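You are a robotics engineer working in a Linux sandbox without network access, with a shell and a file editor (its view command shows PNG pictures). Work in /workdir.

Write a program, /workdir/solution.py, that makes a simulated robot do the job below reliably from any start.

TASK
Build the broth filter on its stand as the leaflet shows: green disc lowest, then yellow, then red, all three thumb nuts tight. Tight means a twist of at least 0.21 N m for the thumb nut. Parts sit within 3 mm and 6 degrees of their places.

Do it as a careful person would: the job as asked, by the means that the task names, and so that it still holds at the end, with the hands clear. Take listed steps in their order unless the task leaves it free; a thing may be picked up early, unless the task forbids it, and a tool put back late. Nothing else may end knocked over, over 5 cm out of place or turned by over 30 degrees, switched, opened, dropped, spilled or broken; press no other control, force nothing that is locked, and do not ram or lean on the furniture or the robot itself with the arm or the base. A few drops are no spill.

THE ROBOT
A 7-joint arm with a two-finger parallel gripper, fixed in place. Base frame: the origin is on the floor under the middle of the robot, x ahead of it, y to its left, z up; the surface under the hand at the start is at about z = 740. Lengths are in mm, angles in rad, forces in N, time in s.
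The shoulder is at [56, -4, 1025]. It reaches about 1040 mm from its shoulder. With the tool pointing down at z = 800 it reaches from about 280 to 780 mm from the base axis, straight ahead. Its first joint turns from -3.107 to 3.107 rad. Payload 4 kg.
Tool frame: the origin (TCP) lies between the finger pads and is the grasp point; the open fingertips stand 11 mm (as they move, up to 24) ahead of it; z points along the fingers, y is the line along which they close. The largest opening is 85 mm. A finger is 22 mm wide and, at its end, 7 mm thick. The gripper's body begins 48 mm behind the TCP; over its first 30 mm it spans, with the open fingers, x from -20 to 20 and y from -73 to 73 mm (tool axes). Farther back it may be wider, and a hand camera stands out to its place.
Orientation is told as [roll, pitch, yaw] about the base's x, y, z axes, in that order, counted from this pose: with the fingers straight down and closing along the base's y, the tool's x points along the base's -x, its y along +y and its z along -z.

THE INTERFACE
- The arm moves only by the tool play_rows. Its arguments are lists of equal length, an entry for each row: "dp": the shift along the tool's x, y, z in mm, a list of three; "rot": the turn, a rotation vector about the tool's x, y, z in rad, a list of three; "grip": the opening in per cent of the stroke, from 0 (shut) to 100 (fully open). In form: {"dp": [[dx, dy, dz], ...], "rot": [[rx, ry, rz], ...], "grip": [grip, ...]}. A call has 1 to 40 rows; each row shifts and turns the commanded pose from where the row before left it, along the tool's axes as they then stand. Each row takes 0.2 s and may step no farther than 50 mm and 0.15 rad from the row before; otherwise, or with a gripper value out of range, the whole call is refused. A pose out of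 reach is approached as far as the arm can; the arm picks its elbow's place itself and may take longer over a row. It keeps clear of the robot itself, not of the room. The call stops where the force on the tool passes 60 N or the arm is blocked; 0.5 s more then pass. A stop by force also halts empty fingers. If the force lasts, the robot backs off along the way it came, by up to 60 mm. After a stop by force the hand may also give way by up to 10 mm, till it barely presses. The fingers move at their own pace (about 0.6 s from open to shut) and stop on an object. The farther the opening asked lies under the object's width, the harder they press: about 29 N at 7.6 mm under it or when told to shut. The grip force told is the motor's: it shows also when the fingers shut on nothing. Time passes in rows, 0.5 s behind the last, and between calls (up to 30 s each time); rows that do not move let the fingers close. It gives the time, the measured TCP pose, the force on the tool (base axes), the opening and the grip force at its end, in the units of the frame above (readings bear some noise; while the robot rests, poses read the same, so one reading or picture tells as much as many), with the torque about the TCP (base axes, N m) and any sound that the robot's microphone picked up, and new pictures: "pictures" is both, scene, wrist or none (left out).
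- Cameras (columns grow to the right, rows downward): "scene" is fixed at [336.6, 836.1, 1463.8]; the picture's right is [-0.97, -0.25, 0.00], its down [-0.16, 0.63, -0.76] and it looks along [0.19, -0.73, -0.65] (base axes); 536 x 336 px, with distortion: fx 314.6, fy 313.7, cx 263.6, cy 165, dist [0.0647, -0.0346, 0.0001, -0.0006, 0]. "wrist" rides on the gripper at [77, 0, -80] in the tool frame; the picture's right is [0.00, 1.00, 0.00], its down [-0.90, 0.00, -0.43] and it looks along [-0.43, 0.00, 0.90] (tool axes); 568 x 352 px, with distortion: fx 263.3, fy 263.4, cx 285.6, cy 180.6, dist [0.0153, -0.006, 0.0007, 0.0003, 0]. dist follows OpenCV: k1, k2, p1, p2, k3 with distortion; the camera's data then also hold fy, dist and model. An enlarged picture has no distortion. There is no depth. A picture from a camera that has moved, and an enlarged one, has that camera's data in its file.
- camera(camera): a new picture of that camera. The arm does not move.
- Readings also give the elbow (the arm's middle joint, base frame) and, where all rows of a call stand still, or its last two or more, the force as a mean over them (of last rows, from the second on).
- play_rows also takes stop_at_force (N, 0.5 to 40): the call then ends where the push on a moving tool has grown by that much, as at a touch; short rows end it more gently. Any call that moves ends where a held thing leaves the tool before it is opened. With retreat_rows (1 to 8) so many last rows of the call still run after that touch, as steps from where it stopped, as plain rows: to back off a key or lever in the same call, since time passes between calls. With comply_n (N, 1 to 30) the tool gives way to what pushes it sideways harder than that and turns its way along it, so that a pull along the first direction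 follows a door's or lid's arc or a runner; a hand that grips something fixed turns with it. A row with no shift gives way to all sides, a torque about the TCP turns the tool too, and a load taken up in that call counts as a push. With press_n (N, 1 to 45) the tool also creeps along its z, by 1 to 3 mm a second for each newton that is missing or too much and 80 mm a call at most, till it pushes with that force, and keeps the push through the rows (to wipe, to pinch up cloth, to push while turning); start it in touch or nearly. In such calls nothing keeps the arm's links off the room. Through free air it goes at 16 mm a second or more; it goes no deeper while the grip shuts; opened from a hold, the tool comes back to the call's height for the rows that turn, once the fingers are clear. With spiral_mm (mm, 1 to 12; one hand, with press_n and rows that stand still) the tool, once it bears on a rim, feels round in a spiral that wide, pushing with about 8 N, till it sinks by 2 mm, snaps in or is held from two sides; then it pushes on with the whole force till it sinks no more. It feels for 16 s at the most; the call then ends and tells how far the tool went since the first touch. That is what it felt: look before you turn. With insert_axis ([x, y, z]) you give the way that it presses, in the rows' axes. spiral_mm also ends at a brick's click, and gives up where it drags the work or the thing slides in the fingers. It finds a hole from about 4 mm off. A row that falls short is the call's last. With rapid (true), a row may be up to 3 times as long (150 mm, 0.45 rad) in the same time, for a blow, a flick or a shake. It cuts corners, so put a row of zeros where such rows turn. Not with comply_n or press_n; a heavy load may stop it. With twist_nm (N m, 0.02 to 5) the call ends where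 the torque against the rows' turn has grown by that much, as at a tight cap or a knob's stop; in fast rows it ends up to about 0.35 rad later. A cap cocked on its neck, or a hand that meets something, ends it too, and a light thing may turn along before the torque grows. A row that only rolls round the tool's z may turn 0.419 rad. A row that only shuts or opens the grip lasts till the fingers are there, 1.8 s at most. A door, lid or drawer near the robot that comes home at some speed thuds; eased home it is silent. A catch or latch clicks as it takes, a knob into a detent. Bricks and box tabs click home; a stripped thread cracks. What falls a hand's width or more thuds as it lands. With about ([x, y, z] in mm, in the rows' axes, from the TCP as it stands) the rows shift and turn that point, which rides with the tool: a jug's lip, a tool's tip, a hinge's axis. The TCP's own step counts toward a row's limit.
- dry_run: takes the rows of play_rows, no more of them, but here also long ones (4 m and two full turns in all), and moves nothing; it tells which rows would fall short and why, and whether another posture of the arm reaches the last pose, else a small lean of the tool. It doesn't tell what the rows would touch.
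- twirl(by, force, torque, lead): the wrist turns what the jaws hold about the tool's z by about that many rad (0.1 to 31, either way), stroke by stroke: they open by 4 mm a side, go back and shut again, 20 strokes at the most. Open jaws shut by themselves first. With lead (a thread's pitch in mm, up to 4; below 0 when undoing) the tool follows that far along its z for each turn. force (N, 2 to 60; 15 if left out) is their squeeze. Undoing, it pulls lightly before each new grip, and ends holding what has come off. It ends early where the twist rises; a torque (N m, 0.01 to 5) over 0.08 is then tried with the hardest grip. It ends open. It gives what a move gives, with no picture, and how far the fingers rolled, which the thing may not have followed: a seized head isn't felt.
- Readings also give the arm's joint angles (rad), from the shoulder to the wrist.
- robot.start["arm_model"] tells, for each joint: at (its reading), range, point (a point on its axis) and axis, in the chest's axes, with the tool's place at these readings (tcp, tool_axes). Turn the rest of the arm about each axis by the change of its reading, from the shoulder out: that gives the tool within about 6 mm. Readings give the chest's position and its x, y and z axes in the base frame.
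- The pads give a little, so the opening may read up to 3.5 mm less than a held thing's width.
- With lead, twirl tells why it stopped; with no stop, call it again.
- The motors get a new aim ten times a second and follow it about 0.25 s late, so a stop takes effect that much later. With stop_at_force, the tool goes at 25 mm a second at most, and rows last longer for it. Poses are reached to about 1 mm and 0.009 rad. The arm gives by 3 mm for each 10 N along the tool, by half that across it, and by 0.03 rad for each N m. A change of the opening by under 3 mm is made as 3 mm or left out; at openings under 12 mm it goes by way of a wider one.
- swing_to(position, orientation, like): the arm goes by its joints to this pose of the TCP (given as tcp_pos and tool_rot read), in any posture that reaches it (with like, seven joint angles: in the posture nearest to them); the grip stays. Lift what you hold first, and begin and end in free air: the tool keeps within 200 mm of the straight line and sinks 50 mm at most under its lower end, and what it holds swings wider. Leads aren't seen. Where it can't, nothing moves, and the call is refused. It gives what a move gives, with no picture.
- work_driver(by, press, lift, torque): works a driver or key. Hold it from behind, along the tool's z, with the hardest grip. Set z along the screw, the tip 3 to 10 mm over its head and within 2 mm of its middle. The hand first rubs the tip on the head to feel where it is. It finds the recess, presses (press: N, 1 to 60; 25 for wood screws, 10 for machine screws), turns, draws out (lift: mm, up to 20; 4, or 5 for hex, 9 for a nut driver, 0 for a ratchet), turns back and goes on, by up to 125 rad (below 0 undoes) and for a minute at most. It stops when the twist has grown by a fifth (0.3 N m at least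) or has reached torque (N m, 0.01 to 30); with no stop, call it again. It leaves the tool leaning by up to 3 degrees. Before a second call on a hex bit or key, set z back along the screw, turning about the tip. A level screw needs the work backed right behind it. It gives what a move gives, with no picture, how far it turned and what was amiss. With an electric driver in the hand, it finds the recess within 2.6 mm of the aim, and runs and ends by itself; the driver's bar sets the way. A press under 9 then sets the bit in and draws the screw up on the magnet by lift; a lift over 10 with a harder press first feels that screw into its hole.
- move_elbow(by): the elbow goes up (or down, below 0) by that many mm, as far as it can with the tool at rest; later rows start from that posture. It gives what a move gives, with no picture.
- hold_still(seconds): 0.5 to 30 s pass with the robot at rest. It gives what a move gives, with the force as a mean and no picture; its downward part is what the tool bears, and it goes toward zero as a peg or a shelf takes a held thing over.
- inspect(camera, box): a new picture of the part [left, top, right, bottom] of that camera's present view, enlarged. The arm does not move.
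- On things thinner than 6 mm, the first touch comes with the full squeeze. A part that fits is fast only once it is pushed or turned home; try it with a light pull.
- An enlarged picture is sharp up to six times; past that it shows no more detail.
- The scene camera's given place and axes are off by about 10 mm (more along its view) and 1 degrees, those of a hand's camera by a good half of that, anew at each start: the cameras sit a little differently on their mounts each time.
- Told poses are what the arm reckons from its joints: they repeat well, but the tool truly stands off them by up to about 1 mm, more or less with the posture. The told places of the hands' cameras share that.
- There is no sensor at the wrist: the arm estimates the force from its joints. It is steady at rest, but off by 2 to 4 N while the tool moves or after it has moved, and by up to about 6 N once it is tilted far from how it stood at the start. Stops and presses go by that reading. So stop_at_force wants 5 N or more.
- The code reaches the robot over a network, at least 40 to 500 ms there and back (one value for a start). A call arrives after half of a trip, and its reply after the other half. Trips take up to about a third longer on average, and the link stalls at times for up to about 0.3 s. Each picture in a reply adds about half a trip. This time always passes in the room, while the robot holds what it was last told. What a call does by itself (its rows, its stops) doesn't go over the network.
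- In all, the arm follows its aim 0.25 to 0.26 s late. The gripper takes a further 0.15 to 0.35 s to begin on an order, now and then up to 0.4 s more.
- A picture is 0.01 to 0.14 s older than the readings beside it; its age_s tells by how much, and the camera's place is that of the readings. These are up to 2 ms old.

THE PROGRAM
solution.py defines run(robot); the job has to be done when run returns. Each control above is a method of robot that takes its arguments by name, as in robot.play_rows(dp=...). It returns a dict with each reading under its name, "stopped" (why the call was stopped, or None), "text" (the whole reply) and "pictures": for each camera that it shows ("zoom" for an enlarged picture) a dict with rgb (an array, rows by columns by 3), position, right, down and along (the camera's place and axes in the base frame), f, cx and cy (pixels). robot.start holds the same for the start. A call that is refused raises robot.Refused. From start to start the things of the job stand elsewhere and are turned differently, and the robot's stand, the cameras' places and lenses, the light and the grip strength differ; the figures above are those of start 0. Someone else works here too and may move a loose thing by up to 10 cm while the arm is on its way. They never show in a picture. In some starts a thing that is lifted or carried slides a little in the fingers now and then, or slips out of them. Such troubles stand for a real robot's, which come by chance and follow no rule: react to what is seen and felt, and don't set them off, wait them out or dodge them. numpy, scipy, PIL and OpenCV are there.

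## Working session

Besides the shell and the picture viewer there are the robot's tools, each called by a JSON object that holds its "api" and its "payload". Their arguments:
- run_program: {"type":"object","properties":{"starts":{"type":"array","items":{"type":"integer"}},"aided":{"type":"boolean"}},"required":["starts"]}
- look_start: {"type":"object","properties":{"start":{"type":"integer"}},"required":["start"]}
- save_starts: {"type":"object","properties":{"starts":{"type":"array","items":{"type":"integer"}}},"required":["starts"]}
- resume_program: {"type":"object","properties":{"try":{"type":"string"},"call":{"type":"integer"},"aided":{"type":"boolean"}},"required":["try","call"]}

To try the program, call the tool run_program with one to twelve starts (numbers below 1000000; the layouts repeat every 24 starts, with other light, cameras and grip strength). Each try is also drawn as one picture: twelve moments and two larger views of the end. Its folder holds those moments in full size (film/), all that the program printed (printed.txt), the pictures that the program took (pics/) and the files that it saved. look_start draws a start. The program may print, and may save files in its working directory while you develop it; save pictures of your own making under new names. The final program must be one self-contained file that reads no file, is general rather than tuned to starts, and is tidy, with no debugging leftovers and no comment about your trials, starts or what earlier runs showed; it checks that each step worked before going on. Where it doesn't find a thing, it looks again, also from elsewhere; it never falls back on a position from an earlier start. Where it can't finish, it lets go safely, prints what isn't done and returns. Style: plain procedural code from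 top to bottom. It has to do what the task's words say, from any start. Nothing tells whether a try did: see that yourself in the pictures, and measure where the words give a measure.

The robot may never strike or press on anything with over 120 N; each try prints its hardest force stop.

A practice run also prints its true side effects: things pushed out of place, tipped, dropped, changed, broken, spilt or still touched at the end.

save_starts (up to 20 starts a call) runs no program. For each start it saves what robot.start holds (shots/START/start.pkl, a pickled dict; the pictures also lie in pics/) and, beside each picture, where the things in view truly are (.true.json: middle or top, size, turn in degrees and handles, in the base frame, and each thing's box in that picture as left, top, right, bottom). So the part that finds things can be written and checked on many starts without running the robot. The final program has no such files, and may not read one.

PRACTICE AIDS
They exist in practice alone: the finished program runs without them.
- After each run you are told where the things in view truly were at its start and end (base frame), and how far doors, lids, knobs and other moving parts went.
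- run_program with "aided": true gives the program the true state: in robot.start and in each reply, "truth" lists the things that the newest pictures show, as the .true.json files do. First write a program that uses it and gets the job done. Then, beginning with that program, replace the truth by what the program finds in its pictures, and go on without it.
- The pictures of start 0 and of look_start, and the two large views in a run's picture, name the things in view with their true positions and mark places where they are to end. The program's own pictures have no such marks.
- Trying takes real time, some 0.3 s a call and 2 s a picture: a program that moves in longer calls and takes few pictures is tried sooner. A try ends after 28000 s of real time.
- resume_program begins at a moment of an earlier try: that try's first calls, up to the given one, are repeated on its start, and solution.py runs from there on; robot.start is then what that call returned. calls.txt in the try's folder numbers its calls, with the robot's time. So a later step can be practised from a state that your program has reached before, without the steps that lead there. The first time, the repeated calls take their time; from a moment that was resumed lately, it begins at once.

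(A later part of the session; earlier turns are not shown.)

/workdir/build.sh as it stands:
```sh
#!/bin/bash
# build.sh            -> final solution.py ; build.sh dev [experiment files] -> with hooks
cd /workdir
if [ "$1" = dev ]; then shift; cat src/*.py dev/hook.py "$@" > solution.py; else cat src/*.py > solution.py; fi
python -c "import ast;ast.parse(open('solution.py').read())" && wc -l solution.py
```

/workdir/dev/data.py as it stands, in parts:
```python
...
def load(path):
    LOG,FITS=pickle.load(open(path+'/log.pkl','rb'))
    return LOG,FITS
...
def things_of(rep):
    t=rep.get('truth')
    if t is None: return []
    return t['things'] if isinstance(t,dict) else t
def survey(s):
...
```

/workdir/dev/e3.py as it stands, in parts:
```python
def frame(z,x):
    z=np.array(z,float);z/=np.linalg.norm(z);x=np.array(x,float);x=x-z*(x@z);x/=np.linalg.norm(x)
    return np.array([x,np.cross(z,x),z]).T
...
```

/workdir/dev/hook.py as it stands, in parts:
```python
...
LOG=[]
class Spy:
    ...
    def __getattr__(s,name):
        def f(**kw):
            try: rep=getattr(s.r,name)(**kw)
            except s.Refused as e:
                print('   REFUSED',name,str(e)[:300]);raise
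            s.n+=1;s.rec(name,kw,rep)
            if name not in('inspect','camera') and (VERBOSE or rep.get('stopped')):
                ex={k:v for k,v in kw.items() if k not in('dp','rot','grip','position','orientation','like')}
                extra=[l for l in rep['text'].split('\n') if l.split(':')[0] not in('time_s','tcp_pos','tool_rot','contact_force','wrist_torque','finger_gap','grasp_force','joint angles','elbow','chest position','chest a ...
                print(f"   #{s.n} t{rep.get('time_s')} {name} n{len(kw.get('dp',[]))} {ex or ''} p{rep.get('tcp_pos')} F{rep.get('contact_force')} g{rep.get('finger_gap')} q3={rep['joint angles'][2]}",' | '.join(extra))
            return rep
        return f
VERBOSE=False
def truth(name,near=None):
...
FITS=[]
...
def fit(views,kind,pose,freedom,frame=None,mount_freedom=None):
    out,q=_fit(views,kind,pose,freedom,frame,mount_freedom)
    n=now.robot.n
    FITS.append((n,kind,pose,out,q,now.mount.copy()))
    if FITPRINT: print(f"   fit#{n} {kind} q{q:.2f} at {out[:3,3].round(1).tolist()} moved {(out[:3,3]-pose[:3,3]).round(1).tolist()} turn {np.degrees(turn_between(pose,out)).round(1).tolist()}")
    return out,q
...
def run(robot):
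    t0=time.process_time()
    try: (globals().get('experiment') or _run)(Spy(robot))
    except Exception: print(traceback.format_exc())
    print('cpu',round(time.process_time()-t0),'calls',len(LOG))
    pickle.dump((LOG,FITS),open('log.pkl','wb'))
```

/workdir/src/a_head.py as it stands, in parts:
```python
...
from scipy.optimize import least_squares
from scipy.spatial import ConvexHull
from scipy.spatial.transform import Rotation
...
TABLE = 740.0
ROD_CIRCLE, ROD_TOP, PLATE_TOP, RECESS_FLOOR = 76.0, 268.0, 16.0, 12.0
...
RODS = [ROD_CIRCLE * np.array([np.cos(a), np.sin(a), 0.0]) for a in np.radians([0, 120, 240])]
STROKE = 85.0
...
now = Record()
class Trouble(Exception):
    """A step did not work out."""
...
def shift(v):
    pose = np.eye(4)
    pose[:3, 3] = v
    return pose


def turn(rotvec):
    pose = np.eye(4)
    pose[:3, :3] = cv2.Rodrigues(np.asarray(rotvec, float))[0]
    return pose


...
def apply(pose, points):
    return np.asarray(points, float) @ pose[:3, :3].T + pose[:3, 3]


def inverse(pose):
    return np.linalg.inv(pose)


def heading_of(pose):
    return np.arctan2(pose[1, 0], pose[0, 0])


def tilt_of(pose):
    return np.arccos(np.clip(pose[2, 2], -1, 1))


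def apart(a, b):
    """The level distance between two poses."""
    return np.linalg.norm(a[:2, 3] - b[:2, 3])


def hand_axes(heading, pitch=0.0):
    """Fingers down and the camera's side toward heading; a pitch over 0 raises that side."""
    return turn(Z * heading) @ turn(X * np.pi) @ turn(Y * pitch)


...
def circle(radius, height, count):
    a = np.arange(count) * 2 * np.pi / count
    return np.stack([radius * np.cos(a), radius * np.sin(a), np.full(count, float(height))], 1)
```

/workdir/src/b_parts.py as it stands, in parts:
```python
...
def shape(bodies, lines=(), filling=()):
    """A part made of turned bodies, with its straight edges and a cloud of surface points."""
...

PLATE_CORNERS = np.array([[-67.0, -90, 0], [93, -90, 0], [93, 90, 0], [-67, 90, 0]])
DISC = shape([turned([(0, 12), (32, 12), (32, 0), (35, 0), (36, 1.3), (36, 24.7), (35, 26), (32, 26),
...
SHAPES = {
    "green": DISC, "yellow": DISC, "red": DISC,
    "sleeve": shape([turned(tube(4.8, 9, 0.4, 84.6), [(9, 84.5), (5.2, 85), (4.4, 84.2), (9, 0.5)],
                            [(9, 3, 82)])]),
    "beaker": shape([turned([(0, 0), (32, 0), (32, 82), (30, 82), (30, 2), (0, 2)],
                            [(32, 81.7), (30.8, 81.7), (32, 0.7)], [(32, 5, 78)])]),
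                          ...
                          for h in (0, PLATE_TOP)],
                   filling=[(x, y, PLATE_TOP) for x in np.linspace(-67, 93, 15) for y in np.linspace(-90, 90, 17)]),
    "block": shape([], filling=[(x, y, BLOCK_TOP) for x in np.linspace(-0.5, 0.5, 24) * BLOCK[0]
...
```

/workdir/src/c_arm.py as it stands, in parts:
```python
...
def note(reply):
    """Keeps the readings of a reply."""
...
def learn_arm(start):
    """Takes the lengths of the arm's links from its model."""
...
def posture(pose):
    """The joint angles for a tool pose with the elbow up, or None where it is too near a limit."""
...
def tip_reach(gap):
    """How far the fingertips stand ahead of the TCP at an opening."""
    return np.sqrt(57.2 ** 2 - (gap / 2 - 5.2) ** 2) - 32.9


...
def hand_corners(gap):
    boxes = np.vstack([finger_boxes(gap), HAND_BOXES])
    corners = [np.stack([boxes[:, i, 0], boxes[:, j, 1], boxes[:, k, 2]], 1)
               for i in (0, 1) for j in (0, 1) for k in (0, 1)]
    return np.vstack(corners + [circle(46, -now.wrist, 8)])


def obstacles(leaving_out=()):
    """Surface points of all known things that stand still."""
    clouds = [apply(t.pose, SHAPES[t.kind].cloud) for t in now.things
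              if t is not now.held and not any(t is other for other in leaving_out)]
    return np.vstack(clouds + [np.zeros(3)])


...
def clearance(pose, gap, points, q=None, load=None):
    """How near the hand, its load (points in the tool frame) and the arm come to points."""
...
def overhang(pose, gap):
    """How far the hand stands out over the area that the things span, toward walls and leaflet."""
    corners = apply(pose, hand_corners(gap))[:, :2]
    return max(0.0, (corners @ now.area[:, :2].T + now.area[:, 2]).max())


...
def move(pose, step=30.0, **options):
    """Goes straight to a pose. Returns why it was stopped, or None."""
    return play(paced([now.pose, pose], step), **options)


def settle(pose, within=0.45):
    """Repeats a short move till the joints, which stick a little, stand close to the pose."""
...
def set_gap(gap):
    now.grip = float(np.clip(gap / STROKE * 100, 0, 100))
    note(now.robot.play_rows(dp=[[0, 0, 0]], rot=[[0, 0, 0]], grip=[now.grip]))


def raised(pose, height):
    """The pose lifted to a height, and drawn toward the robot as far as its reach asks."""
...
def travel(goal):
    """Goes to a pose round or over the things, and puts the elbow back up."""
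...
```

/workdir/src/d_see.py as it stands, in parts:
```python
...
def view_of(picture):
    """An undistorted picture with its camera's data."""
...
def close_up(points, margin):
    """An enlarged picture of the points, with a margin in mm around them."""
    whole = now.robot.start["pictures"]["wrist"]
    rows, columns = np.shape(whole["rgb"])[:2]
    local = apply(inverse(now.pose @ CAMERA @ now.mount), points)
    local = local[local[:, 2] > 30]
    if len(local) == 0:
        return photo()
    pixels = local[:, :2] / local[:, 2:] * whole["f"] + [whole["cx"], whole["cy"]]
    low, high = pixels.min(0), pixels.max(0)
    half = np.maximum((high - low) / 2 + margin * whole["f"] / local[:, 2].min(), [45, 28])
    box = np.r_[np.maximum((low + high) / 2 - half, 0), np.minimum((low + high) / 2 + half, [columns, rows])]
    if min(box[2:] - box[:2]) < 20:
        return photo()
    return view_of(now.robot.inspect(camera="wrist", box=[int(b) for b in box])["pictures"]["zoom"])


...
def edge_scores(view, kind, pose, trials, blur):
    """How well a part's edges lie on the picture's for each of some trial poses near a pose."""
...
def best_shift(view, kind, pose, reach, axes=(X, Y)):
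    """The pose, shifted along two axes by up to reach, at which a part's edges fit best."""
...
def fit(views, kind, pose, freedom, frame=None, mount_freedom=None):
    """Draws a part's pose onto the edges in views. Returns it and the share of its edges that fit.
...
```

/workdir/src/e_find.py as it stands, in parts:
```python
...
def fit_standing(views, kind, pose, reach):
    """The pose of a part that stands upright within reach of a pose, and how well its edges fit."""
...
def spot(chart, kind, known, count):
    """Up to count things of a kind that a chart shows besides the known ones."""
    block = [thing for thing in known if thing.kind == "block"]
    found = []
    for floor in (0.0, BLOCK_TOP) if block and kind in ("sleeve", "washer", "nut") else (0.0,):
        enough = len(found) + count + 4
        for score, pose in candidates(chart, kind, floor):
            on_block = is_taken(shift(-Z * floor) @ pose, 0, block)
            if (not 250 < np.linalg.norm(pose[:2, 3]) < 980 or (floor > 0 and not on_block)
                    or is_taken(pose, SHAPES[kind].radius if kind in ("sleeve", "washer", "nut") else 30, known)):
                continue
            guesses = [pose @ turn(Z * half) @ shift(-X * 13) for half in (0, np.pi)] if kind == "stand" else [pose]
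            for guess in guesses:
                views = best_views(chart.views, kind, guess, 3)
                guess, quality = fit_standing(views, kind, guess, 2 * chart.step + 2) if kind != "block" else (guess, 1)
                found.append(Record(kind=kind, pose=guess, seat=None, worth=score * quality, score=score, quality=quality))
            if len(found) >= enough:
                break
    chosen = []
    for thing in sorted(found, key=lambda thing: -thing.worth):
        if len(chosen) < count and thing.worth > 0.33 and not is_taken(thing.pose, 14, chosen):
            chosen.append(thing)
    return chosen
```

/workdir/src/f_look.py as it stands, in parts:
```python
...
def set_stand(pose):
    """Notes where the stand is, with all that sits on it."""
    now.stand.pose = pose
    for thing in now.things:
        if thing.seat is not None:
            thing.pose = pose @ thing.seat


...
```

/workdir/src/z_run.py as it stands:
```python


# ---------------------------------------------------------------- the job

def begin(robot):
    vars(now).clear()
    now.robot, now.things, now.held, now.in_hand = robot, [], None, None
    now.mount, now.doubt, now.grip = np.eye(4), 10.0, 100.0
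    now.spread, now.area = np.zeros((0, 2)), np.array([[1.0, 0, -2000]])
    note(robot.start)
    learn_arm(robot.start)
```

View /tmp/m.png

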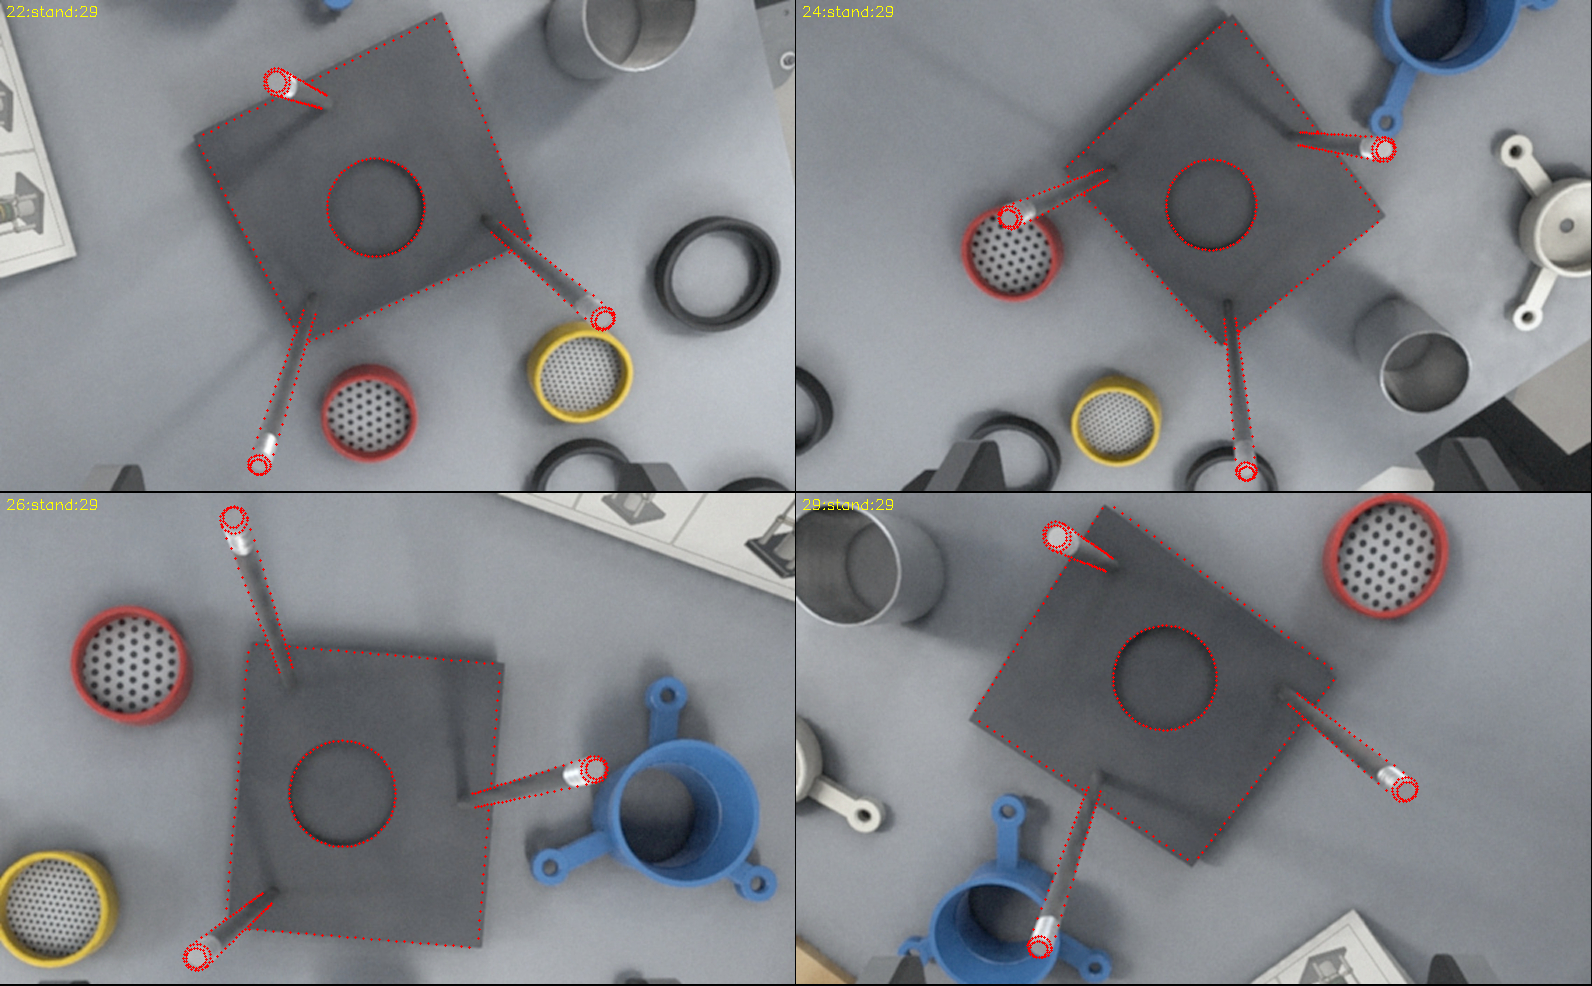

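```bash
cd /workdir && sed -i 's/\[\[-67.0, -90, 0\], \[93, -90, 0\], \[93, 90, 0\], \[-67, 90, 0\]\]/[[-65.0, -90, 0], [95, -90, 0], [95, 90, 0], [-65, 90, 0]]/; s/np.linspace(-67, 93, 15)/np.linspace(-65, 95, 15)/' src/b_parts.py && sed -i 's/shift(-X \* 13)/shift(-X * 15)/' src/e_find.py && sed -i 's/c=c-13/c=c-15/' dev/data.py && cat > src/g_grasp.py <<'EOF'


# ---------------------------------------------------------------- choosing grasps

def grip(width, opening, tip, offset=0.0, roll=0.0, pitch=0.0):
    """How a part is taken: the fingertips' height on it, and for a hold by its wall the offset from its axis."""
    return Record(width=width, opening=opening, tip=tip, offset=offset, roll=roll, pitch=pitch)


GRIPS = {"sleeve": grip(18, 40, 50, pitch=-0.7), "beaker": grip(64, 82, 60), "funnel": grip(72, 85, 13),
         "green": grip(72, 85, 12), "yellow": grip(72, 85, 12), "red": grip(72, 85, 12),
         "ring": grip(6.5, 22, 11.6, offset=38.2), "hopper": grip(5, 22, 37, offset=35.1, roll=0.245),
         "washer": grip(22, 38, 1.8), "nut": grip(28, 44, 4)}
EARED = ("funnel", "hopper")
ON_RODS = {"sleeve": 0.0, "washer": 0.0, "nut": 0.0, "funnel": 0.0, "hopper": 13.5}


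def grasp_of(kind, side, lean):
    """The tool's pose in a part's frame, with the camera toward the part's x."""
    hold = GRIPS[kind]
    pitch = hold.pitch + lean
    bite = min(15, (SHAPES[kind].height - hold.tip) / 2)
    tip = [bite * np.sin(pitch), side * hold.offset, hold.tip + 11 * abs(np.sin(pitch))]
    return shift(tip) @ turn(-X * side * hold.roll) @ hand_axes(0, pitch) @ shift(-Z * tip_reach(hold.width))


def hand_cost(poses, gap, points):
    """How ill the hand fits at some poses: out of reach, near things, or out toward a wall."""
    cost = 0.0
    for pose in poses:
        q = posture(pose)
        if q is None or apply(pose, hand_corners(gap))[:, 2].min() < TABLE + 0.5:
            return np.inf
        room = clearance(pose, gap, points, q)
        if room < 1.5:
            return np.inf
        cost = max(cost, max(0, 18 - room) ** 2 / 25 + max(0, overhang(pose, gap) - 25) ** 2 / 70
                   + 0.15 * q[6] ** 2 + 0.5 * q[4] ** 2 + 20 * max(0, 0.45 - q[3]))
    return cost


def entry_height(kind, seat):
    """How far over its seat a part begins to bear on the rods or on what lies under it."""
    return ROD_TOP - ON_RODS[kind] - seat[2, 3] if kind in ON_RODS else 8.0


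def best_seating(kind, seat, in_hand, points):
    """The cost of seating a part that is held so, and the seat turned as suits the hand best."""
    spins = np.radians(np.arange(0, 360, 120 if kind in EARED else 10))
    entry, options = entry_height(kind, seat), []
    for spin in spins:
        pose = now.stand.pose @ seat @ turn(Z * spin) @ inverse(in_hand)
        way = [shift(Z * up) @ pose for up in (0, entry / 2, entry + 25)]
        options.append((hand_cost(way, GRIPS[kind].opening, points), seat @ turn(Z * spin)))
    return min(options, key=lambda option: option[0])


def choose_grasp(thing, seat):
    """The best tool pose in a thing's frame, and whether it serves to seat the thing as well."""
    kind, points, picks = thing.kind, obstacles([thing]), []
    for lean in (0, 0.14, -0.14, 0.28, -0.28, 0.45, -0.45, 0.62, -0.62):
        for side in (1, -1) if GRIPS[kind].offset else (1,):
            for spin in range(0, 360, 10):
                grasp = turn(Z * np.radians(spin)) @ grasp_of(kind, side, lean)
                way = [thing.pose @ grasp, shift(Z * 45) @ thing.pose @ grasp]
                cost = hand_cost(way, GRIPS[kind].opening, points) + 14 * abs(lean)
                if cost < np.inf:
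                    picks.append((cost, grasp, (lean, side, spin % 120 if kind in EARED else 0)))
    if not picks:
        raise Trouble(f"the {kind} cannot be reached")
    picks.sort(key=lambda pick: pick[0])
    best, seatings = (picks[0][0] + 14, picks[0][1], False), {}
    for cost, grasp, hold in picks:
        if cost < best[0] and abs(hold[0]) <= (0 if kind == "nut" else 0.3):
            if hold not in seatings:
                seatings[hold] = best_seating(kind, seat, inverse(grasp), points)[0]
            if cost + seatings[hold] < best[0]:
                best = (cost + seatings[hold], grasp, True)
    return best[1:]


def free_place(thing):
    """A pose on the table, among the places where the parts lay, that is clear and easy to reach."""
    points, table = obstacles([thing]), ConvexHull(now.spread).equations
    grid = np.stack(np.meshgrid(np.arange(-600, 800, 15.0), np.arange(-800, 800, 15.0)), -1).reshape(-1, 2)
    grid = grid[(grid @ table[:, :2].T + table[:, 2]).max(1) < -SHAPES[thing.kind].radius - 20]
    room = cKDTree(points[:, :2]).query(grid)[0] - SHAPES[thing.kind].radius
    tall = cKDTree(apply(now.stand.pose, RODS)[:, :2]).query(grid)[0]
    span = np.linalg.norm(grid - now.shoulder[:2], axis=1)
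    cost = (3 * np.maximum(0, 70 - room) + np.maximum(0, 170 - tall) + np.maximum(0, np.abs(span - 510) - 70)
            + 0.05 * np.linalg.norm(grid - thing.pose[:2, 3], axis=1))
    return shift([*grid[cost.argmin()], TABLE])
EOF
sed -i 's/from scipy.spatial import ConvexHull$/from scipy.spatial import ConvexHull, cKDTree/' src/a_head.py
cat > src/h_skills.py <<'EOF'


# ---------------------------------------------------------------- picking and placing

def look_at(kind, pose, margin):
    return close_up(apply(pose, SHAPES[kind].cloud), margin)


def sight(thing, reach):
    """Measures a loose thing anew. Tells whether it is still about where it was."""
    pose, quality = fit_standing([look_at(thing.kind, thing.pose, reach + 3)], thing.kind, thing.pose, reach)
    if quality > 0.33:
        thing.pose = pose
    return quality > 0.33


def check_hold():
    """Raises Trouble where the fingers no longer hold the thing."""
    width = GRIPS[now.held.kind].width
    if not max(1.0, width - 5.5) < now.gap < width + 4:
        raise Trouble(f"the {now.held.kind} is not in the fingers")


def measure_hold(view=None):
    """Measures how the held thing lies in the fingers."""
    check_hold()
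    kind, pose = now.held.kind, now.pose @ now.in_hand
    view = view or look_at(kind, pose, 9)
    pose = best_shift(view, kind, pose, 7, (now.pose[:3, 0], now.pose[:3, 2]))
    for _ in range(2):
        pose, quality = fit([view], kind, pose, [2, 0.7, 1, 0.02, 0.06, 0.06 if kind in EARED else 0.005], now.pose)
    now.in_hand = inverse(now.pose) @ pose
    return quality


def pick(thing, seat):
    """Takes a thing. Tells whether it is held in a way that serves to seat it."""
    kind = thing.kind
    grasp, serves = choose_grasp(thing, seat)
    now.grip = GRIPS[kind].opening / STROKE * 100
    travel(raised(thing.pose @ grasp, (thing.pose @ grasp)[2, 3] + SHAPES[kind].height - GRIPS[kind].tip + 40))
    if not sight(thing, 9):
        raise Trouble(f"the {kind} is not where it was")
    settle(shift(Z * (SHAPES[kind].height - GRIPS[kind].tip + 8)) @ thing.pose @ grasp)
    if not sight(thing, 3):
        raise Trouble(f"the {kind} is not where it was")
    if move(thing.pose @ grasp, 5.0, stop_at_force=9):
        raise Trouble(f"the fingers met something beside the {kind}")
    set_gap(0)
    now.held, now.in_hand = thing, inverse(now.pose) @ thing.pose
    check_hold()
    move(raised(now.pose, now.pose[2, 3] + 35), 15.0)
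    measure_hold()
    return serves


def let_go(rise):
    """Opens the fingers where the held thing now rests, and draws the hand up."""
    thing, now.held = now.held, None
    thing.pose = now.pose @ now.in_hand
    set_gap(min(GRIPS[thing.kind].opening, GRIPS[thing.kind].width + 13))
    move(raised(now.pose, now.pose[2, 3] + rise), 25.0)


def set_down():
    """Puts the held thing upright on a free place of the table."""
    thing, points = now.held, obstacles()
    place = free_place(thing)
    poses = [place @ turn(Z * spin) @ inverse(now.in_hand) for spin in np.radians(np.arange(0, 360, 15))]
    pose = min(poses, key=lambda p: hand_cost([shift(Z * 3) @ p, shift(Z * 45) @ p], GRIPS[thing.kind].opening, points))
    travel(shift(Z * 25) @ pose)
    check_hold()
    move(shift(-Z * 0.5) @ pose, 4.0, stop_at_force=6)
    let_go(SHAPES[thing.kind].height - GRIPS[thing.kind].tip + 40)
    thing.pose = shift([*thing.pose[:2, 3], TABLE]) @ turn(Z * heading_of(thing.pose))


def sight_seat(kind, seat, reach):
    """Measures anew what the held thing is to go onto, and corrects the stand's place by it."""
    below = [t for t in now.things if t.seat is not None and t.kind != "sleeve"]
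    if kind in ON_RODS:
        mark, local = "rod tips", np.eye(4)
        shown = [[*seat[:2, 3], ROD_TOP - 9]] if kind not in EARED else np.array(RODS) + Z * (ROD_TOP - 9)
    elif kind == "beaker":
        mark, local, shown = "stand", np.eye(4), circle(60, PLATE_TOP, 12)
    else:
        top = max(below, key=lambda t: t.seat[2, 3])
        mark, local, shown = top.kind, top.seat, apply(top.seat, circle(42, SHAPES[top.kind].height, 12))
    held = apply(now.pose @ now.in_hand, SHAPES[kind].cloud)
    view = close_up(np.vstack([apply(now.stand.pose, shown), held]), 9)
    measure_hold(view)
    pose = best_shift(view, mark, now.stand.pose @ local, reach)
    pose, quality = fit([view], mark, pose, [2, 2, 0.3, 0, 0, 0.01 if kind in EARED else 0])
    if quality > 0.2:
        set_stand(pose @ inverse(local))
    return quality


def seat_held(seat):
    """Brings the held thing over its seat, lowers it till it rests there and lets go."""
    thing = now.held
    kind, entry = thing.kind, entry_height(thing.kind, seat)
    cost, seat = best_seating(kind, seat, now.in_hand, obstacles())
    if cost == np.inf:
        raise Trouble(f"the {kind} cannot be seated as it is held")

    def over(height):
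        return shift(Z * height) @ now.stand.pose @ seat @ inverse(now.in_hand)

    def height():
        return (now.pose @ now.in_hand)[2, 3] - (now.stand.pose @ seat)[2, 3]

    travel(over(entry + 25))
    sight_seat(kind, seat, 4)
    settle(over(entry + 12))
    sight_seat(kind, seat, 2)
    settle(over(entry + 4))
    aim = 13 if kind == "nut" else 0
    stopped = move(over(aim - 4), 5.0, stop_at_force=8)
    print(kind, "height", round(height(), 1), stopped, now.force, now.gap)
    if height() > aim + 5:
        move(over(entry + 25))
        raise Trouble(f"the {kind} did not go down to its seat")
    return seat


def carry_out(kind, seat):
    loose = [t for t in things_of(kind) if t.seat is None]
    thing = min(loose, key=lambda t: apart(t.pose, shift(now.shoulder)))
    while not pick(thing, seat):
        set_down()
    seat = seat_held(seat)
    if kind == "nut":
        return tighten(thing, seat)
    let_go(SHAPES[kind].height - GRIPS[kind].tip + 20)
    thing.seat, thing.pose = seat, now.stand.pose @ seat
    pose, quality = fit([look_at(kind, thing.pose, 6)], kind, thing.pose, [2, 2, 2, 0.03, 0.03, 0])
    print("  seated", (inverse(thing.pose) @ pose)[:3, 3].round(1), np.degrees(tilt_of(pose)).round(1), round(quality, 2))
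EOF
cat >> src/z_run.py <<'EOF'


def steps():
    """The parts in the order of the leaflet, each with its seat in the stand's frame."""
    order = [("sleeve", rod + Z * PLATE_TOP) for rod in RODS] + [("beaker", Z * RECESS_FLOOR)]
    level = PLATE_TOP + 85
    for kind in ("funnel", "green", "yellow", "red"):
        order += [(kind, Z * level), ("ring", Z * (level + 18.5))]
        level += 29
    order.append(("hopper", Z * level))
    order += [("washer", rod + Z * (level + 25)) for rod in RODS] + [("nut", rod + Z * (level + 33)) for rod in RODS]
    return [(kind, shift(place)) for kind, place in order]
EOF
cat >> dev/hook.py <<'EOF'
CKPT={}
def checkpoint(label):
    CKPT[now.robot.n]=pickle.dumps((label,{k:v for k,v in vars(now).items() if k!='robot'}))
    print(f'== {label} call {now.robot.n} t {now.robot.t}')
    pickle.dump(CKPT,open('ckpt.pkl','wb'))
def restore(robot,run,n):
    import glob
    label,d=pickle.loads(pickle.load(open(glob.glob(f'/workdir/runs/{run}*/ckpt.pkl')[0],'rb'))[n])
    vars(now).update(d);now.robot=robot;robot.n=n;note(robot.start);return label
EOF
python - <<'EOF'
s=open('/workdir/src/d_see.py').read()
s=s.replace('''    whole = now.robot.start["pictures"]["wrist"]
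    rows, columns = np.shape(whole["rgb"])[:2]
''','''    rows, columns = now.lens.rgb.shape[:2]
''').replace('''whole["f"] + [whole["cx"], whole["cy"]]''','''now.lens.focal + now.lens.centre''').replace('''whole["f"]''','now.lens.focal')
open('/workdir/src/d_see.py','w').write(s)
s=open('/workdir/src/z_run.py').read()
s=s.replace("    learn_arm(robot.start)\n","    learn_arm(robot.start)\n    now.lens = view_of(robot.start[\"pictures\"][\"wrist\"])\n")
open('/workdir/src/z_run.py','w').write(s)
EOF
cat > dev/e7.py <<'EOF'

RESUME=None
def experiment(robot):
    global FITPRINT
    FITPRINT=False;first=0
    if RESUME: first=restore(robot,*RESUME)
    else: begin(robot);survey()
    FITPRINT=True
    for i,(kind,seat) in enumerate(steps()):
        if first<=i<LAST: checkpoint(i);carry_out(kind,seat)
    checkpoint(LAST)
LAST=5
EOF
./build.sh dev dev/e7.py
```

```text
1290 solution.py
```

{"api": "run_program", "payload": {"starts": [0]}}

```text
start 0: the program ran to its end; ended at 95 s after 36 calls; force stops 0; side effects: none; picture: runs/012_start0/film.png
truly, at the start (base frame, mm): filter stand middle [581.0, 57.0, 874.0], turned -178.0 degrees; steel beaker middle [401.0, 19.0, 781.0], turned 17.0 degrees; funnel plate middle [416.0, -136.0, 753.0], turned -86.0 degrees; seal ring middle [370.0, 211.0, 749.0], turned 172.0 degrees; fine filter disc middle [498.0, 454.0, 753.0], turned -90.0 degrees; seal ring middle [510.0, 344.0, 749.0], turned -98.0 degrees; medium filter disc middle [486.0, 243.0, 753.0], turned -90.0 degrees; seal ring middle [394.0, 429.0, 749.0], turned -101.0 degrees; coarse filter disc middle [644.0, 214.0, 753.0], turned -175.0 degrees; seal ring middle [666.0, 464.0, 749.0], turned -105.0 degrees; filter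 hopper middle [611.0, -128.0, 769.0], turned -87.0 degrees; long sleeve middle [401.0, -345.0, 794.0], turned -96.0 degrees; thick washer middle [516.0, -463.0, 744.0], turned 78.0 degrees; long sleeve middle [455.0, -351.0, 794.0], turned -96.0 degrees; thick washer middle [392.0, -419.0, 744.0], turned -171.0 degrees; long sleeve middle [510.0, -357.0, 794.0], turned -96.0 degrees
truly, at the end (base frame, mm): filter stand middle [581.0, 57.0, 874.0], turned -178.0 degrees; steel beaker middle [401.0, 19.0, 781.0], turned 17.0 degrees; funnel plate middle [416.0, -136.0, 753.0], turned -86.0 degrees; seal ring middle [370.0, 211.0, 749.0], turned 172.0 degrees; fine filter disc middle [498.0, 454.0, 753.0], turned -90.0 degrees; seal ring middle [510.0, 344.0, 749.0], turned -98.0 degrees; medium filter disc middle [486.0, 243.0, 753.0], turned -90.0 degrees; seal ring middle [394.0, 429.0, 749.0], turned -101.0 degrees; coarse filter disc middle [644.0, 214.0, 753.0], turned -175.0 degrees; seal ring middle [666.0, 464.0, 749.0], turned -105.0 degrees; filter hopper middle [611.0, -128.0, 769.0], turned -87.0 degrees; long sleeve middle [401.0, -345.0, 794.0], turned -96.0 degrees; thick washer middle [516.0, -463.0, 744.0], turned 78.0 degrees; long sleeve middle [455.0, -351.0, 794.0], turned -96.0 degrees; thick washer middle [392.0, -419.0, 744.0], turned -171.0 degrees; long sleeve middle [510.0, -357.0, 794.0], turned -96.0 degrees
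== 0 call 29 t 79.2
   fit#31 sleeve q0.42 at [401.8, -342.1, 752.0] moved [-0.1, -0.2, -0.0] turn [0.0, 0.0, 0.0]
   fit#36 sleeve q0.32 at [401.8, -342.6, 752.0] moved [0.1, -0.5, -0.0] turn [0.0, 0.0, 0.0]
Traceback (most recent call last):
  File "solution.py", line 1266, in run
    try: (globals().get('experiment') or _run)(Spy(robot))
         ~~~~~~~~~~~~~~~~~~~~~~~~~~~~~~~~~~~~~^^^^^^^^^^^^
  File "solution.py", line 1288, in experiment
    if first<=i<LAST: checkpoint(i);carry_out(kind,seat)
                                    ~~~~~~~~~^^^^^^^^^^^
  File "solution.py", line 1183, in carry_out
    while not pick(thing, seat):
              ~~~~^^^^^^^^^^^^^
  File "solution.py", line 1099, in pick
    raise Trouble(f"the {kind} is not where it was")
<run_path>.Trouble: the sleeve is not where it was

cpu 33 calls 37
```

```bash
cd /workdir && python dev/ov.py 012_start0 2 1.4 31:sleeve 36:sleeve; tail -8 runs/012_start0/calls.txt | cut -c1-200
```

```text
29 79.2 s inspect
30 90.5 s play_rows
31 90.6 s inspect
32 92.1 s play_rows
33 92.9 s play_rows
34 93.7 s play_rows
35 94.5 s play_rows
36 94.5 s inspect
```

View /tmp/m.png

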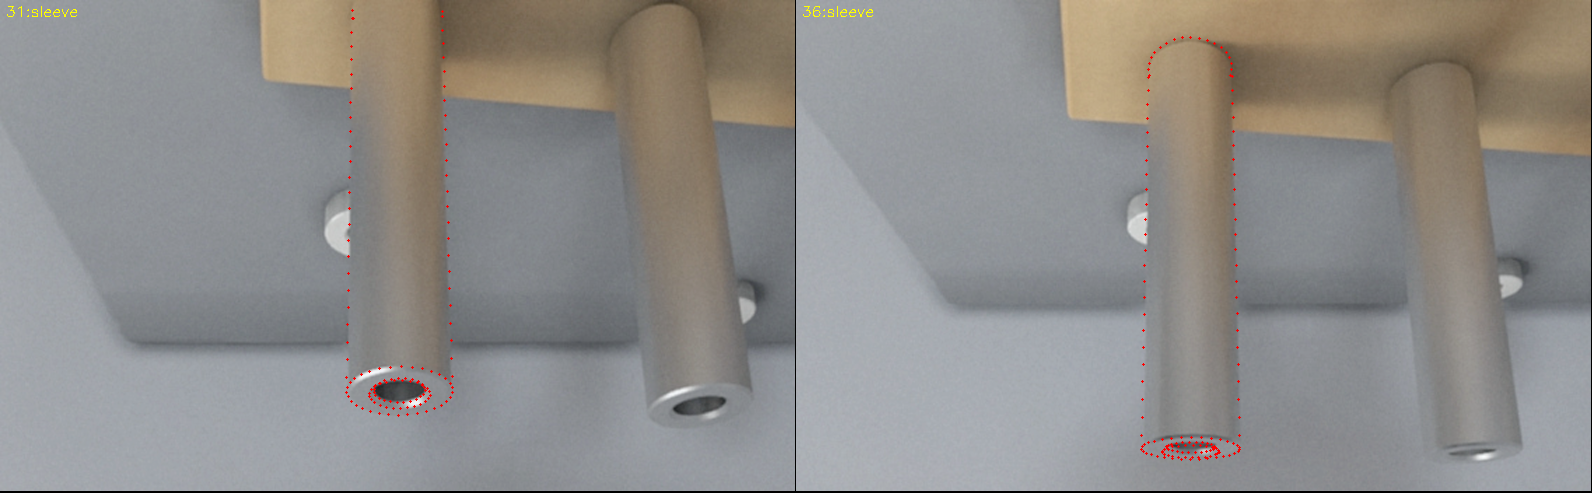

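```bash
cd /workdir && python - <<'EOF'
s=open('src/h_skills.py').read()
s=s.replace("quality > 0.33","quality > 0.2").replace("+ 8)) @ thing.pose @ grasp)","+ 8)) @ thing.pose @ grasp, 1.0)")
open('src/h_skills.py','w').write(s)
s=open('dev/hook.py').read()
s=s.replace('''q{q:.2f} at''','''q{q:.2f} e{edge_scores(views[0],kind,out,out[None],0.35)[0]:.2f} at''')
s=s.replace('''if FITPRINT: print(''','''if FITPRINT: DETAIL.append(''')
s=s.replace("FITS=[]","FITS=[];DETAIL=[]")
s=s.replace('''                print(f"   #{s.n}''','''                (print if rep.get('stopped') and 'stop_at_force' not in kw else DETAIL.append)(f"   #{s.n}''').replace("VERBOSE=False","VERBOSE=True")
s=s.replace("    pickle.dump((LOG,FITS)","    open('detail.txt','w').write('\\n'.join(DETAIL))\n    pickle.dump((LOG,FITS)")
s=s.replace("    print(f'== {label} call {now.robot.n} t {now.robot.t}')","    print(f'== {label} call {now.robot.n} t {now.robot.t}');DETAIL.append(f'== {label}')")
open('dev/hook.py','w').write(s)
EOF
sed -i "s/^RESUME=.*/RESUME=('012_start0',29)/" dev/e7.py; ./build.sh dev dev/e7.py
```

```text
1291 solution.py
```

{"api": "resume_program", "payload": {"try": "012_start0", "call": 29}}

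```text
start 0: the program ran to its end; ended at 84 s after 1 calls; force stops 0; side effects: none; picture: runs/013_start0/film.png
truly, at the start (base frame, mm): filter stand middle [581.0, 57.0, 874.0], turned -178.0 degrees; steel beaker middle [401.0, 19.0, 781.0], turned 17.0 degrees; funnel plate middle [416.0, -136.0, 753.0], turned -86.0 degrees; seal ring middle [370.0, 211.0, 749.0], turned 172.0 degrees; fine filter disc middle [498.0, 454.0, 753.0], turned -90.0 degrees; seal ring middle [510.0, 344.0, 749.0], turned -98.0 degrees; medium filter disc middle [486.0, 243.0, 753.0], turned -90.0 degrees; seal ring middle [394.0, 429.0, 749.0], turned -101.0 degrees; coarse filter disc middle [644.0, 214.0, 753.0], turned -175.0 degrees; seal ring middle [666.0, 464.0, 749.0], turned -105.0 degrees; filter hopper middle [611.0, -128.0, 769.0], turned -87.0 degrees; long sleeve middle [401.0, -345.0, 794.0], turned -96.0 degrees; thick washer middle [516.0, -463.0, 744.0], turned 78.0 degrees; long sleeve middle [455.0, -351.0, 794.0], turned -96.0 degrees; thick washer middle [392.0, -419.0, 744.0], turned -171.0 degrees; long sleeve middle [510.0, -357.0, 794.0], turned -96.0 degrees
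truly, at the end (base frame, mm): filter stand middle [581.0, 57.0, 874.0], turned -178.0 degrees; steel beaker middle [401.0, 19.0, 781.0], turned 17.0 degrees; funnel plate middle [416.0, -136.0, 753.0], turned -86.0 degrees; seal ring middle [370.0, 211.0, 749.0], turned 172.0 degrees; fine filter disc middle [498.0, 454.0, 753.0], turned -90.0 degrees; seal ring middle [510.0, 344.0, 749.0], turned -98.0 degrees; medium filter disc middle [486.0, 243.0, 753.0], turned -90.0 degrees; seal ring middle [394.0, 429.0, 749.0], turned -101.0 degrees; coarse filter disc middle [644.0, 214.0, 753.0], turned -175.0 degrees; seal ring middle [666.0, 464.0, 749.0], turned -105.0 degrees; filter hopper middle [611.0, -128.0, 769.0], turned -87.0 degrees; long sleeve middle [401.0, -345.0, 794.0], turned -96.0 degrees; thick washer middle [516.0, -463.0, 744.0], turned 78.0 degrees; long sleeve middle [455.0, -351.0, 794.0], turned -96.0 degrees; thick washer middle [392.0, -419.0, 744.0], turned -171.0 degrees; long sleeve middle [510.0, -357.0, 794.0], turned -96.0 degrees
== 0 call 29 t 79.2
Traceback (most recent call last):
  File "solution.py", line 1266, in run
    try: (globals().get('experiment') or _run)(Spy(robot))
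         ~~~~~~~~~~~~~~~~~~~~~~~~~~~~~~~~~~~~~^^^^^^^^^^^^
  File "solution.py", line 1289, in experiment
    if first<=i<LAST: checkpoint(i);carry_out(kind,seat)
                                    ~~~~~~~~~^^^^^^^^^^^
  File "solution.py", line 1183, in carry_out
    while not pick(thing, seat):
              ~~~~^^^^^^^^^^^^^
  File "solution.py", line 1094, in pick
    travel(raised(thing.pose @ grasp, (thing.pose @ grasp)[2, 3] + SHAPES[kind].height - GRIPS[kind].tip + 40))
    ~~~~~~^^^^^^^^^^^^^^^^^^^^^^^^^^^^^^^^^^^^^^^^^^^^^^^^^^^^^^^^^^^^^^^^^^^^^^^^^^^^^^^^^^^^^^^^^^^^^^^^^^^^^
  File "solution.py", line 378, in travel
    stopped = play(paced(way_to(goal), 42.0))
  File "solution.py", line 281, in play
    reply = note(now.robot.play_rows(
                 ~~~~~~~~~~~~~~~~~~~^
  File "solution.py", line 1239, in f
    (print if rep.get('stopped') and 'stop_at_force' not in kw else DETAIL.append)(f"   #{s.n} t{rep.get('time_s')} {name} n{len(kw.get('dp',[]))} {ex or ''} p{rep.get('tcp_pos')} F{rep.get('contact_force')} g{rep.get('finger_gap')} q3={rep['joint angles'][2]}",' | '.join(extra))
    ~~~~~~~~~~~~~~~~~~~~~~~~~~~~~~~~~~~~~~~~~~~~~~~~~~~~~~~~~~~~~~~~~~~~~~~~~~~~~~^^^^^^^^^^^^^^^^^^^^^^^^^^^^^^^^^^^^^^^^^^^^^^^^^^^^^^^^^^^^^^^^^^^^^^^^^^^^^^^^^^^^^^^^^^^^^^^^^^^^^^^^^^^^^^^^^^^^^^^^^^^^^^^^^^^^^^^^^^^^^^^^^^^^^^^^^^^^^^^^^^^^^^^^^^^^^^^^^^^^^^^^^^^^^^^^^^^^^^
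TypeError: list.append() takes exactly one argument (2 given)

cpu 1 calls 2
```

```bash
cd /workdir && python - <<'EOF'
s=open('dev/hook.py').read()
s=s.replace('''[2]}",' | '.join(extra))''','''[2]} "+' | '.join(extra))''')
s=s.replace("except Exception: print(traceback.format_exc())","except Exception as e: print(repr(e),[f'{f.name}:{f.lineno}' for f in traceback.extract_tb(e.__traceback__)])")
open('dev/hook.py','w').write(s)
EOF
./build.sh dev dev/e7.py
```

```text
1291 solution.py
```

{"api": "resume_program", "payload": {"try": "012_start0", "call": 29}}

```text
start 0: the program ran to its end; ended at 111 s after 22 calls; force stops 0; side effects: bf sleeve0 is still touched; picture: runs/014_start0/film.png
truly, at the start (base frame, mm): filter stand middle [581.0, 57.0, 874.0], turned -178.0 degrees; steel beaker middle [401.0, 19.0, 781.0], turned 17.0 degrees; funnel plate middle [416.0, -136.0, 753.0], turned -86.0 degrees; seal ring middle [370.0, 211.0, 749.0], turned 172.0 degrees; fine filter disc middle [498.0, 454.0, 753.0], turned -90.0 degrees; seal ring middle [510.0, 344.0, 749.0], turned -98.0 degrees; medium filter disc middle [486.0, 243.0, 753.0], turned -90.0 degrees; seal ring middle [394.0, 429.0, 749.0], turned -101.0 degrees; coarse filter disc middle [644.0, 214.0, 753.0], turned -175.0 degrees; seal ring middle [666.0, 464.0, 749.0], turned -105.0 degrees; filter hopper middle [611.0, -128.0, 769.0], turned -87.0 degrees; long sleeve middle [401.0, -345.0, 794.0], turned -96.0 degrees; thick washer middle [516.0, -463.0, 744.0], turned 78.0 degrees; long sleeve middle [455.0, -351.0, 794.0], turned -96.0 degrees; thick washer middle [392.0, -419.0, 744.0], turned -171.0 degrees; long sleeve middle [510.0, -357.0, 794.0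], turned -96.0 degrees
truly, at the end (base frame, mm): filter stand middle [581.0, 57.0, 874.0], turned -178.0 degrees; steel beaker middle [401.0, 19.0, 781.0], turned 17.0 degrees; funnel plate middle [416.0, -136.0, 753.0], turned -86.0 degrees; seal ring middle [370.0, 211.0, 749.0], turned 172.0 degrees; fine filter disc middle [498.0, 454.0, 753.0], turned -90.0 degrees; seal ring middle [510.0, 344.0, 749.0], turned -98.0 degrees; medium filter disc middle [486.0, 243.0, 753.0], turned -90.0 degrees; seal ring middle [394.0, 429.0, 749.0], turned -101.0 degrees; coarse filter disc middle [644.0, 214.0, 753.0], turned -175.0 degrees; seal ring middle [666.0, 464.0, 749.0], turned -105.0 degrees; filter hopper middle [611.0, -128.0, 769.0], turned -87.0 degrees; long sleeve middle [585.0, 5.0, 1075.0], turned 76.0 degrees; long sleeve middle [455.0, -351.0, 794.0], turned -96.0 degrees; long sleeve middle [510.0, -357.0, 794.0], turned -96.0 degrees; thumb nut middle [336.0, -256.0, 748.0], turned -101.0 degrees; thumb nut middle [439.0, -285.0, 760.0], turned -134.0 degrees
== 0 call 29 t 79.2
sleeve height 252.2 stopped in row 4: the force on the tool changed by as much as was asked; the commanded pose now lies on the row's line, as far along as the tool got [-1.1  1.4  0.6] 17.5
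Trouble('the sleeve did not go down to its seat') ['run:1266', 'experiment:1289', 'carry_out:1185', 'seat_held:1176']
cpu 2 calls 23
```

```bash
cd /workdir && cut -c1-230 runs/014_start0/detail.txt; python dev/ov.py 014_start0 2 1.4 | head -1
```

```text
== 0
   #30 t83.8 play_rows n15  p[399.5, -338.5, 903.1] F[-3.2, -1.2, -1.1] g40.3 q3=0.387 
   fit#31 sleeve q0.41 e0.50 at [402.0, -342.9, 752.0] moved [-0.0, 0.1, -0.0] turn [0.0, 0.0, 0.0]
   #32 t85.5 play_rows n4  p[402.6, -336.0, 868.6] F[-2.7, -0.9, -2.4] g40.3 q3=0.426 
   fit#33 sleeve q0.27 e0.39 at [401.7, -343.2, 752.0] moved [-0.3, -0.3, -0.0] turn [0.0, 0.0, 0.0]
   #34 t88.2 play_rows n10 {'stop_at_force': 9} p[401.8, -337.1, 826.1] F[-1.9, -0.2, -2.5] g40.3 q3=0.436 
   #35 t89.6 play_rows n1  p[401.7, -337.0, 826.2] F[-1.8, -0.6, -2.3] g17.5 q3=0.436 mean force: [-1.85, -0.4, -2.43]
   #36 t91.0 play_rows n4  p[402.5, -336.5, 861.6] F[-4.4, -1.7, -2.2] g17.5 q3=0.436 
   fit#37 sleeve q0.52 e0.37 at [402.5, -336.8, 790.5] moved [-0.0, 0.0, -0.1] turn [-0.1, 0.2, -0.2]
   fit#37 sleeve q0.53 e0.37 at [402.4, -336.9, 790.4] moved [-0.0, -0.1, -0.1] turn [-0.1, 0.1, -0.1]
   #38 t98.8 play_rows n33  p[584.1, -4.9, 1107.7] F[-1.2, 1.9, 0.4] g17.5 q3=0.564 
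   #39 t101.0 swing_to n0  p[583.3, -4.5, 1108.8] F[-1.8, 1.6, 0.8] g17.5 q3=0.016 
   fit#40 sleeve q0.26 e0.25 at [582.9, -11.0, 1041.3] moved [0.5, -0.9, -0.3] turn [0.5, 0.3, -0.3]
   fit#40 sleeve q0.33 e0.25 at [583.0, -11.0, 1041.0] moved [0.1, -0.0, -0.2] turn [-0.1, 0.0, -0.0]
   fit#40 rod tips q0.32 e0.28 at [579.8, 71.5, 744.3] moved [-0.3, 1.2, -0.6] turn [0.0, 0.0, 0.0]
   #41 t102.5 play_rows n3  p[584.7, 1.3, 1092.6] F[-2.7, 1.5, 1.0] g17.5 q3=0.016 
   #42 t103.3 play_rows n1  p[583.5, 1.7, 1092.8] F[-2.5, 1.4, 0.4] g17.5 q3=0.014 
   #43 t104.1 play_rows n1  p[583.7, 2.2, 1092.1] F[-1.3, 2.3, -0.6] g17.5 q3=0.014 
   #44 t104.9 play_rows n1  p[583.9, 1.1, 1091.8] F[-1.2, 1.0, 0.7] g17.5 q3=0.014 
   fit#45 sleeve q0.36 e0.33 at [583.7, -0.4, 1021.6] moved [-0.0, 0.4, -0.2] turn [-0.3, -0.0, 0.0]
   fit#45 sleeve q0.36 e0.32 at [583.8, -0.0, 1021.4] moved [0.0, 0.3, -0.2] turn [-0.3, 0.0, -0.0]
   fit#45 rod tips q0.27 e0.28 at [579.6, 72.5, 744.2] moved [-0.2, 1.5, -0.2] turn [0.0, 0.0, 0.0]
   #46 t105.9 play_rows n1  p[583.8, -0.6, 1086.7] F[-0.9, 1.6, 1.1] g17.5 q3=0.017 
   #47 t106.7 play_rows n1  p[584.2, -1.9, 1086.7] F[-1.7, 2.1, -1.3] g17.5 q3=0.019 
   #48 t107.5 play_rows n1  p[582.9, -0.7, 1087.0] F[0.1, 1.1, 0.2] g17.5 q3=0.017 
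   #49 t108.3 play_rows n1  p[584.6, -1.8, 1086.5] F[-1.1, 1.4, 2.0] g17.5 q3=0.017 
   #50 t109.7 play_rows n40 {'stop_at_force': 8} p[583.3, -1.5, 1082.9] F[-1.1, 1.4, 0.6] g17.5 q3=0.017 stopped in row 4: the force on the tool changed by as much as was asked; the commanded pose now lies on the row's line, as fa
   #51 t110.5 play_rows n1  p[583.9, -1.3, 1107.5] F[0.0, 1.8, -0.6] g17.5 q3=0.019 
[(0, 'star'), (31, 'insp'), (33, 'insp'), (37, 'insp'), (40, 'insp'), (45, 'insp')]
```

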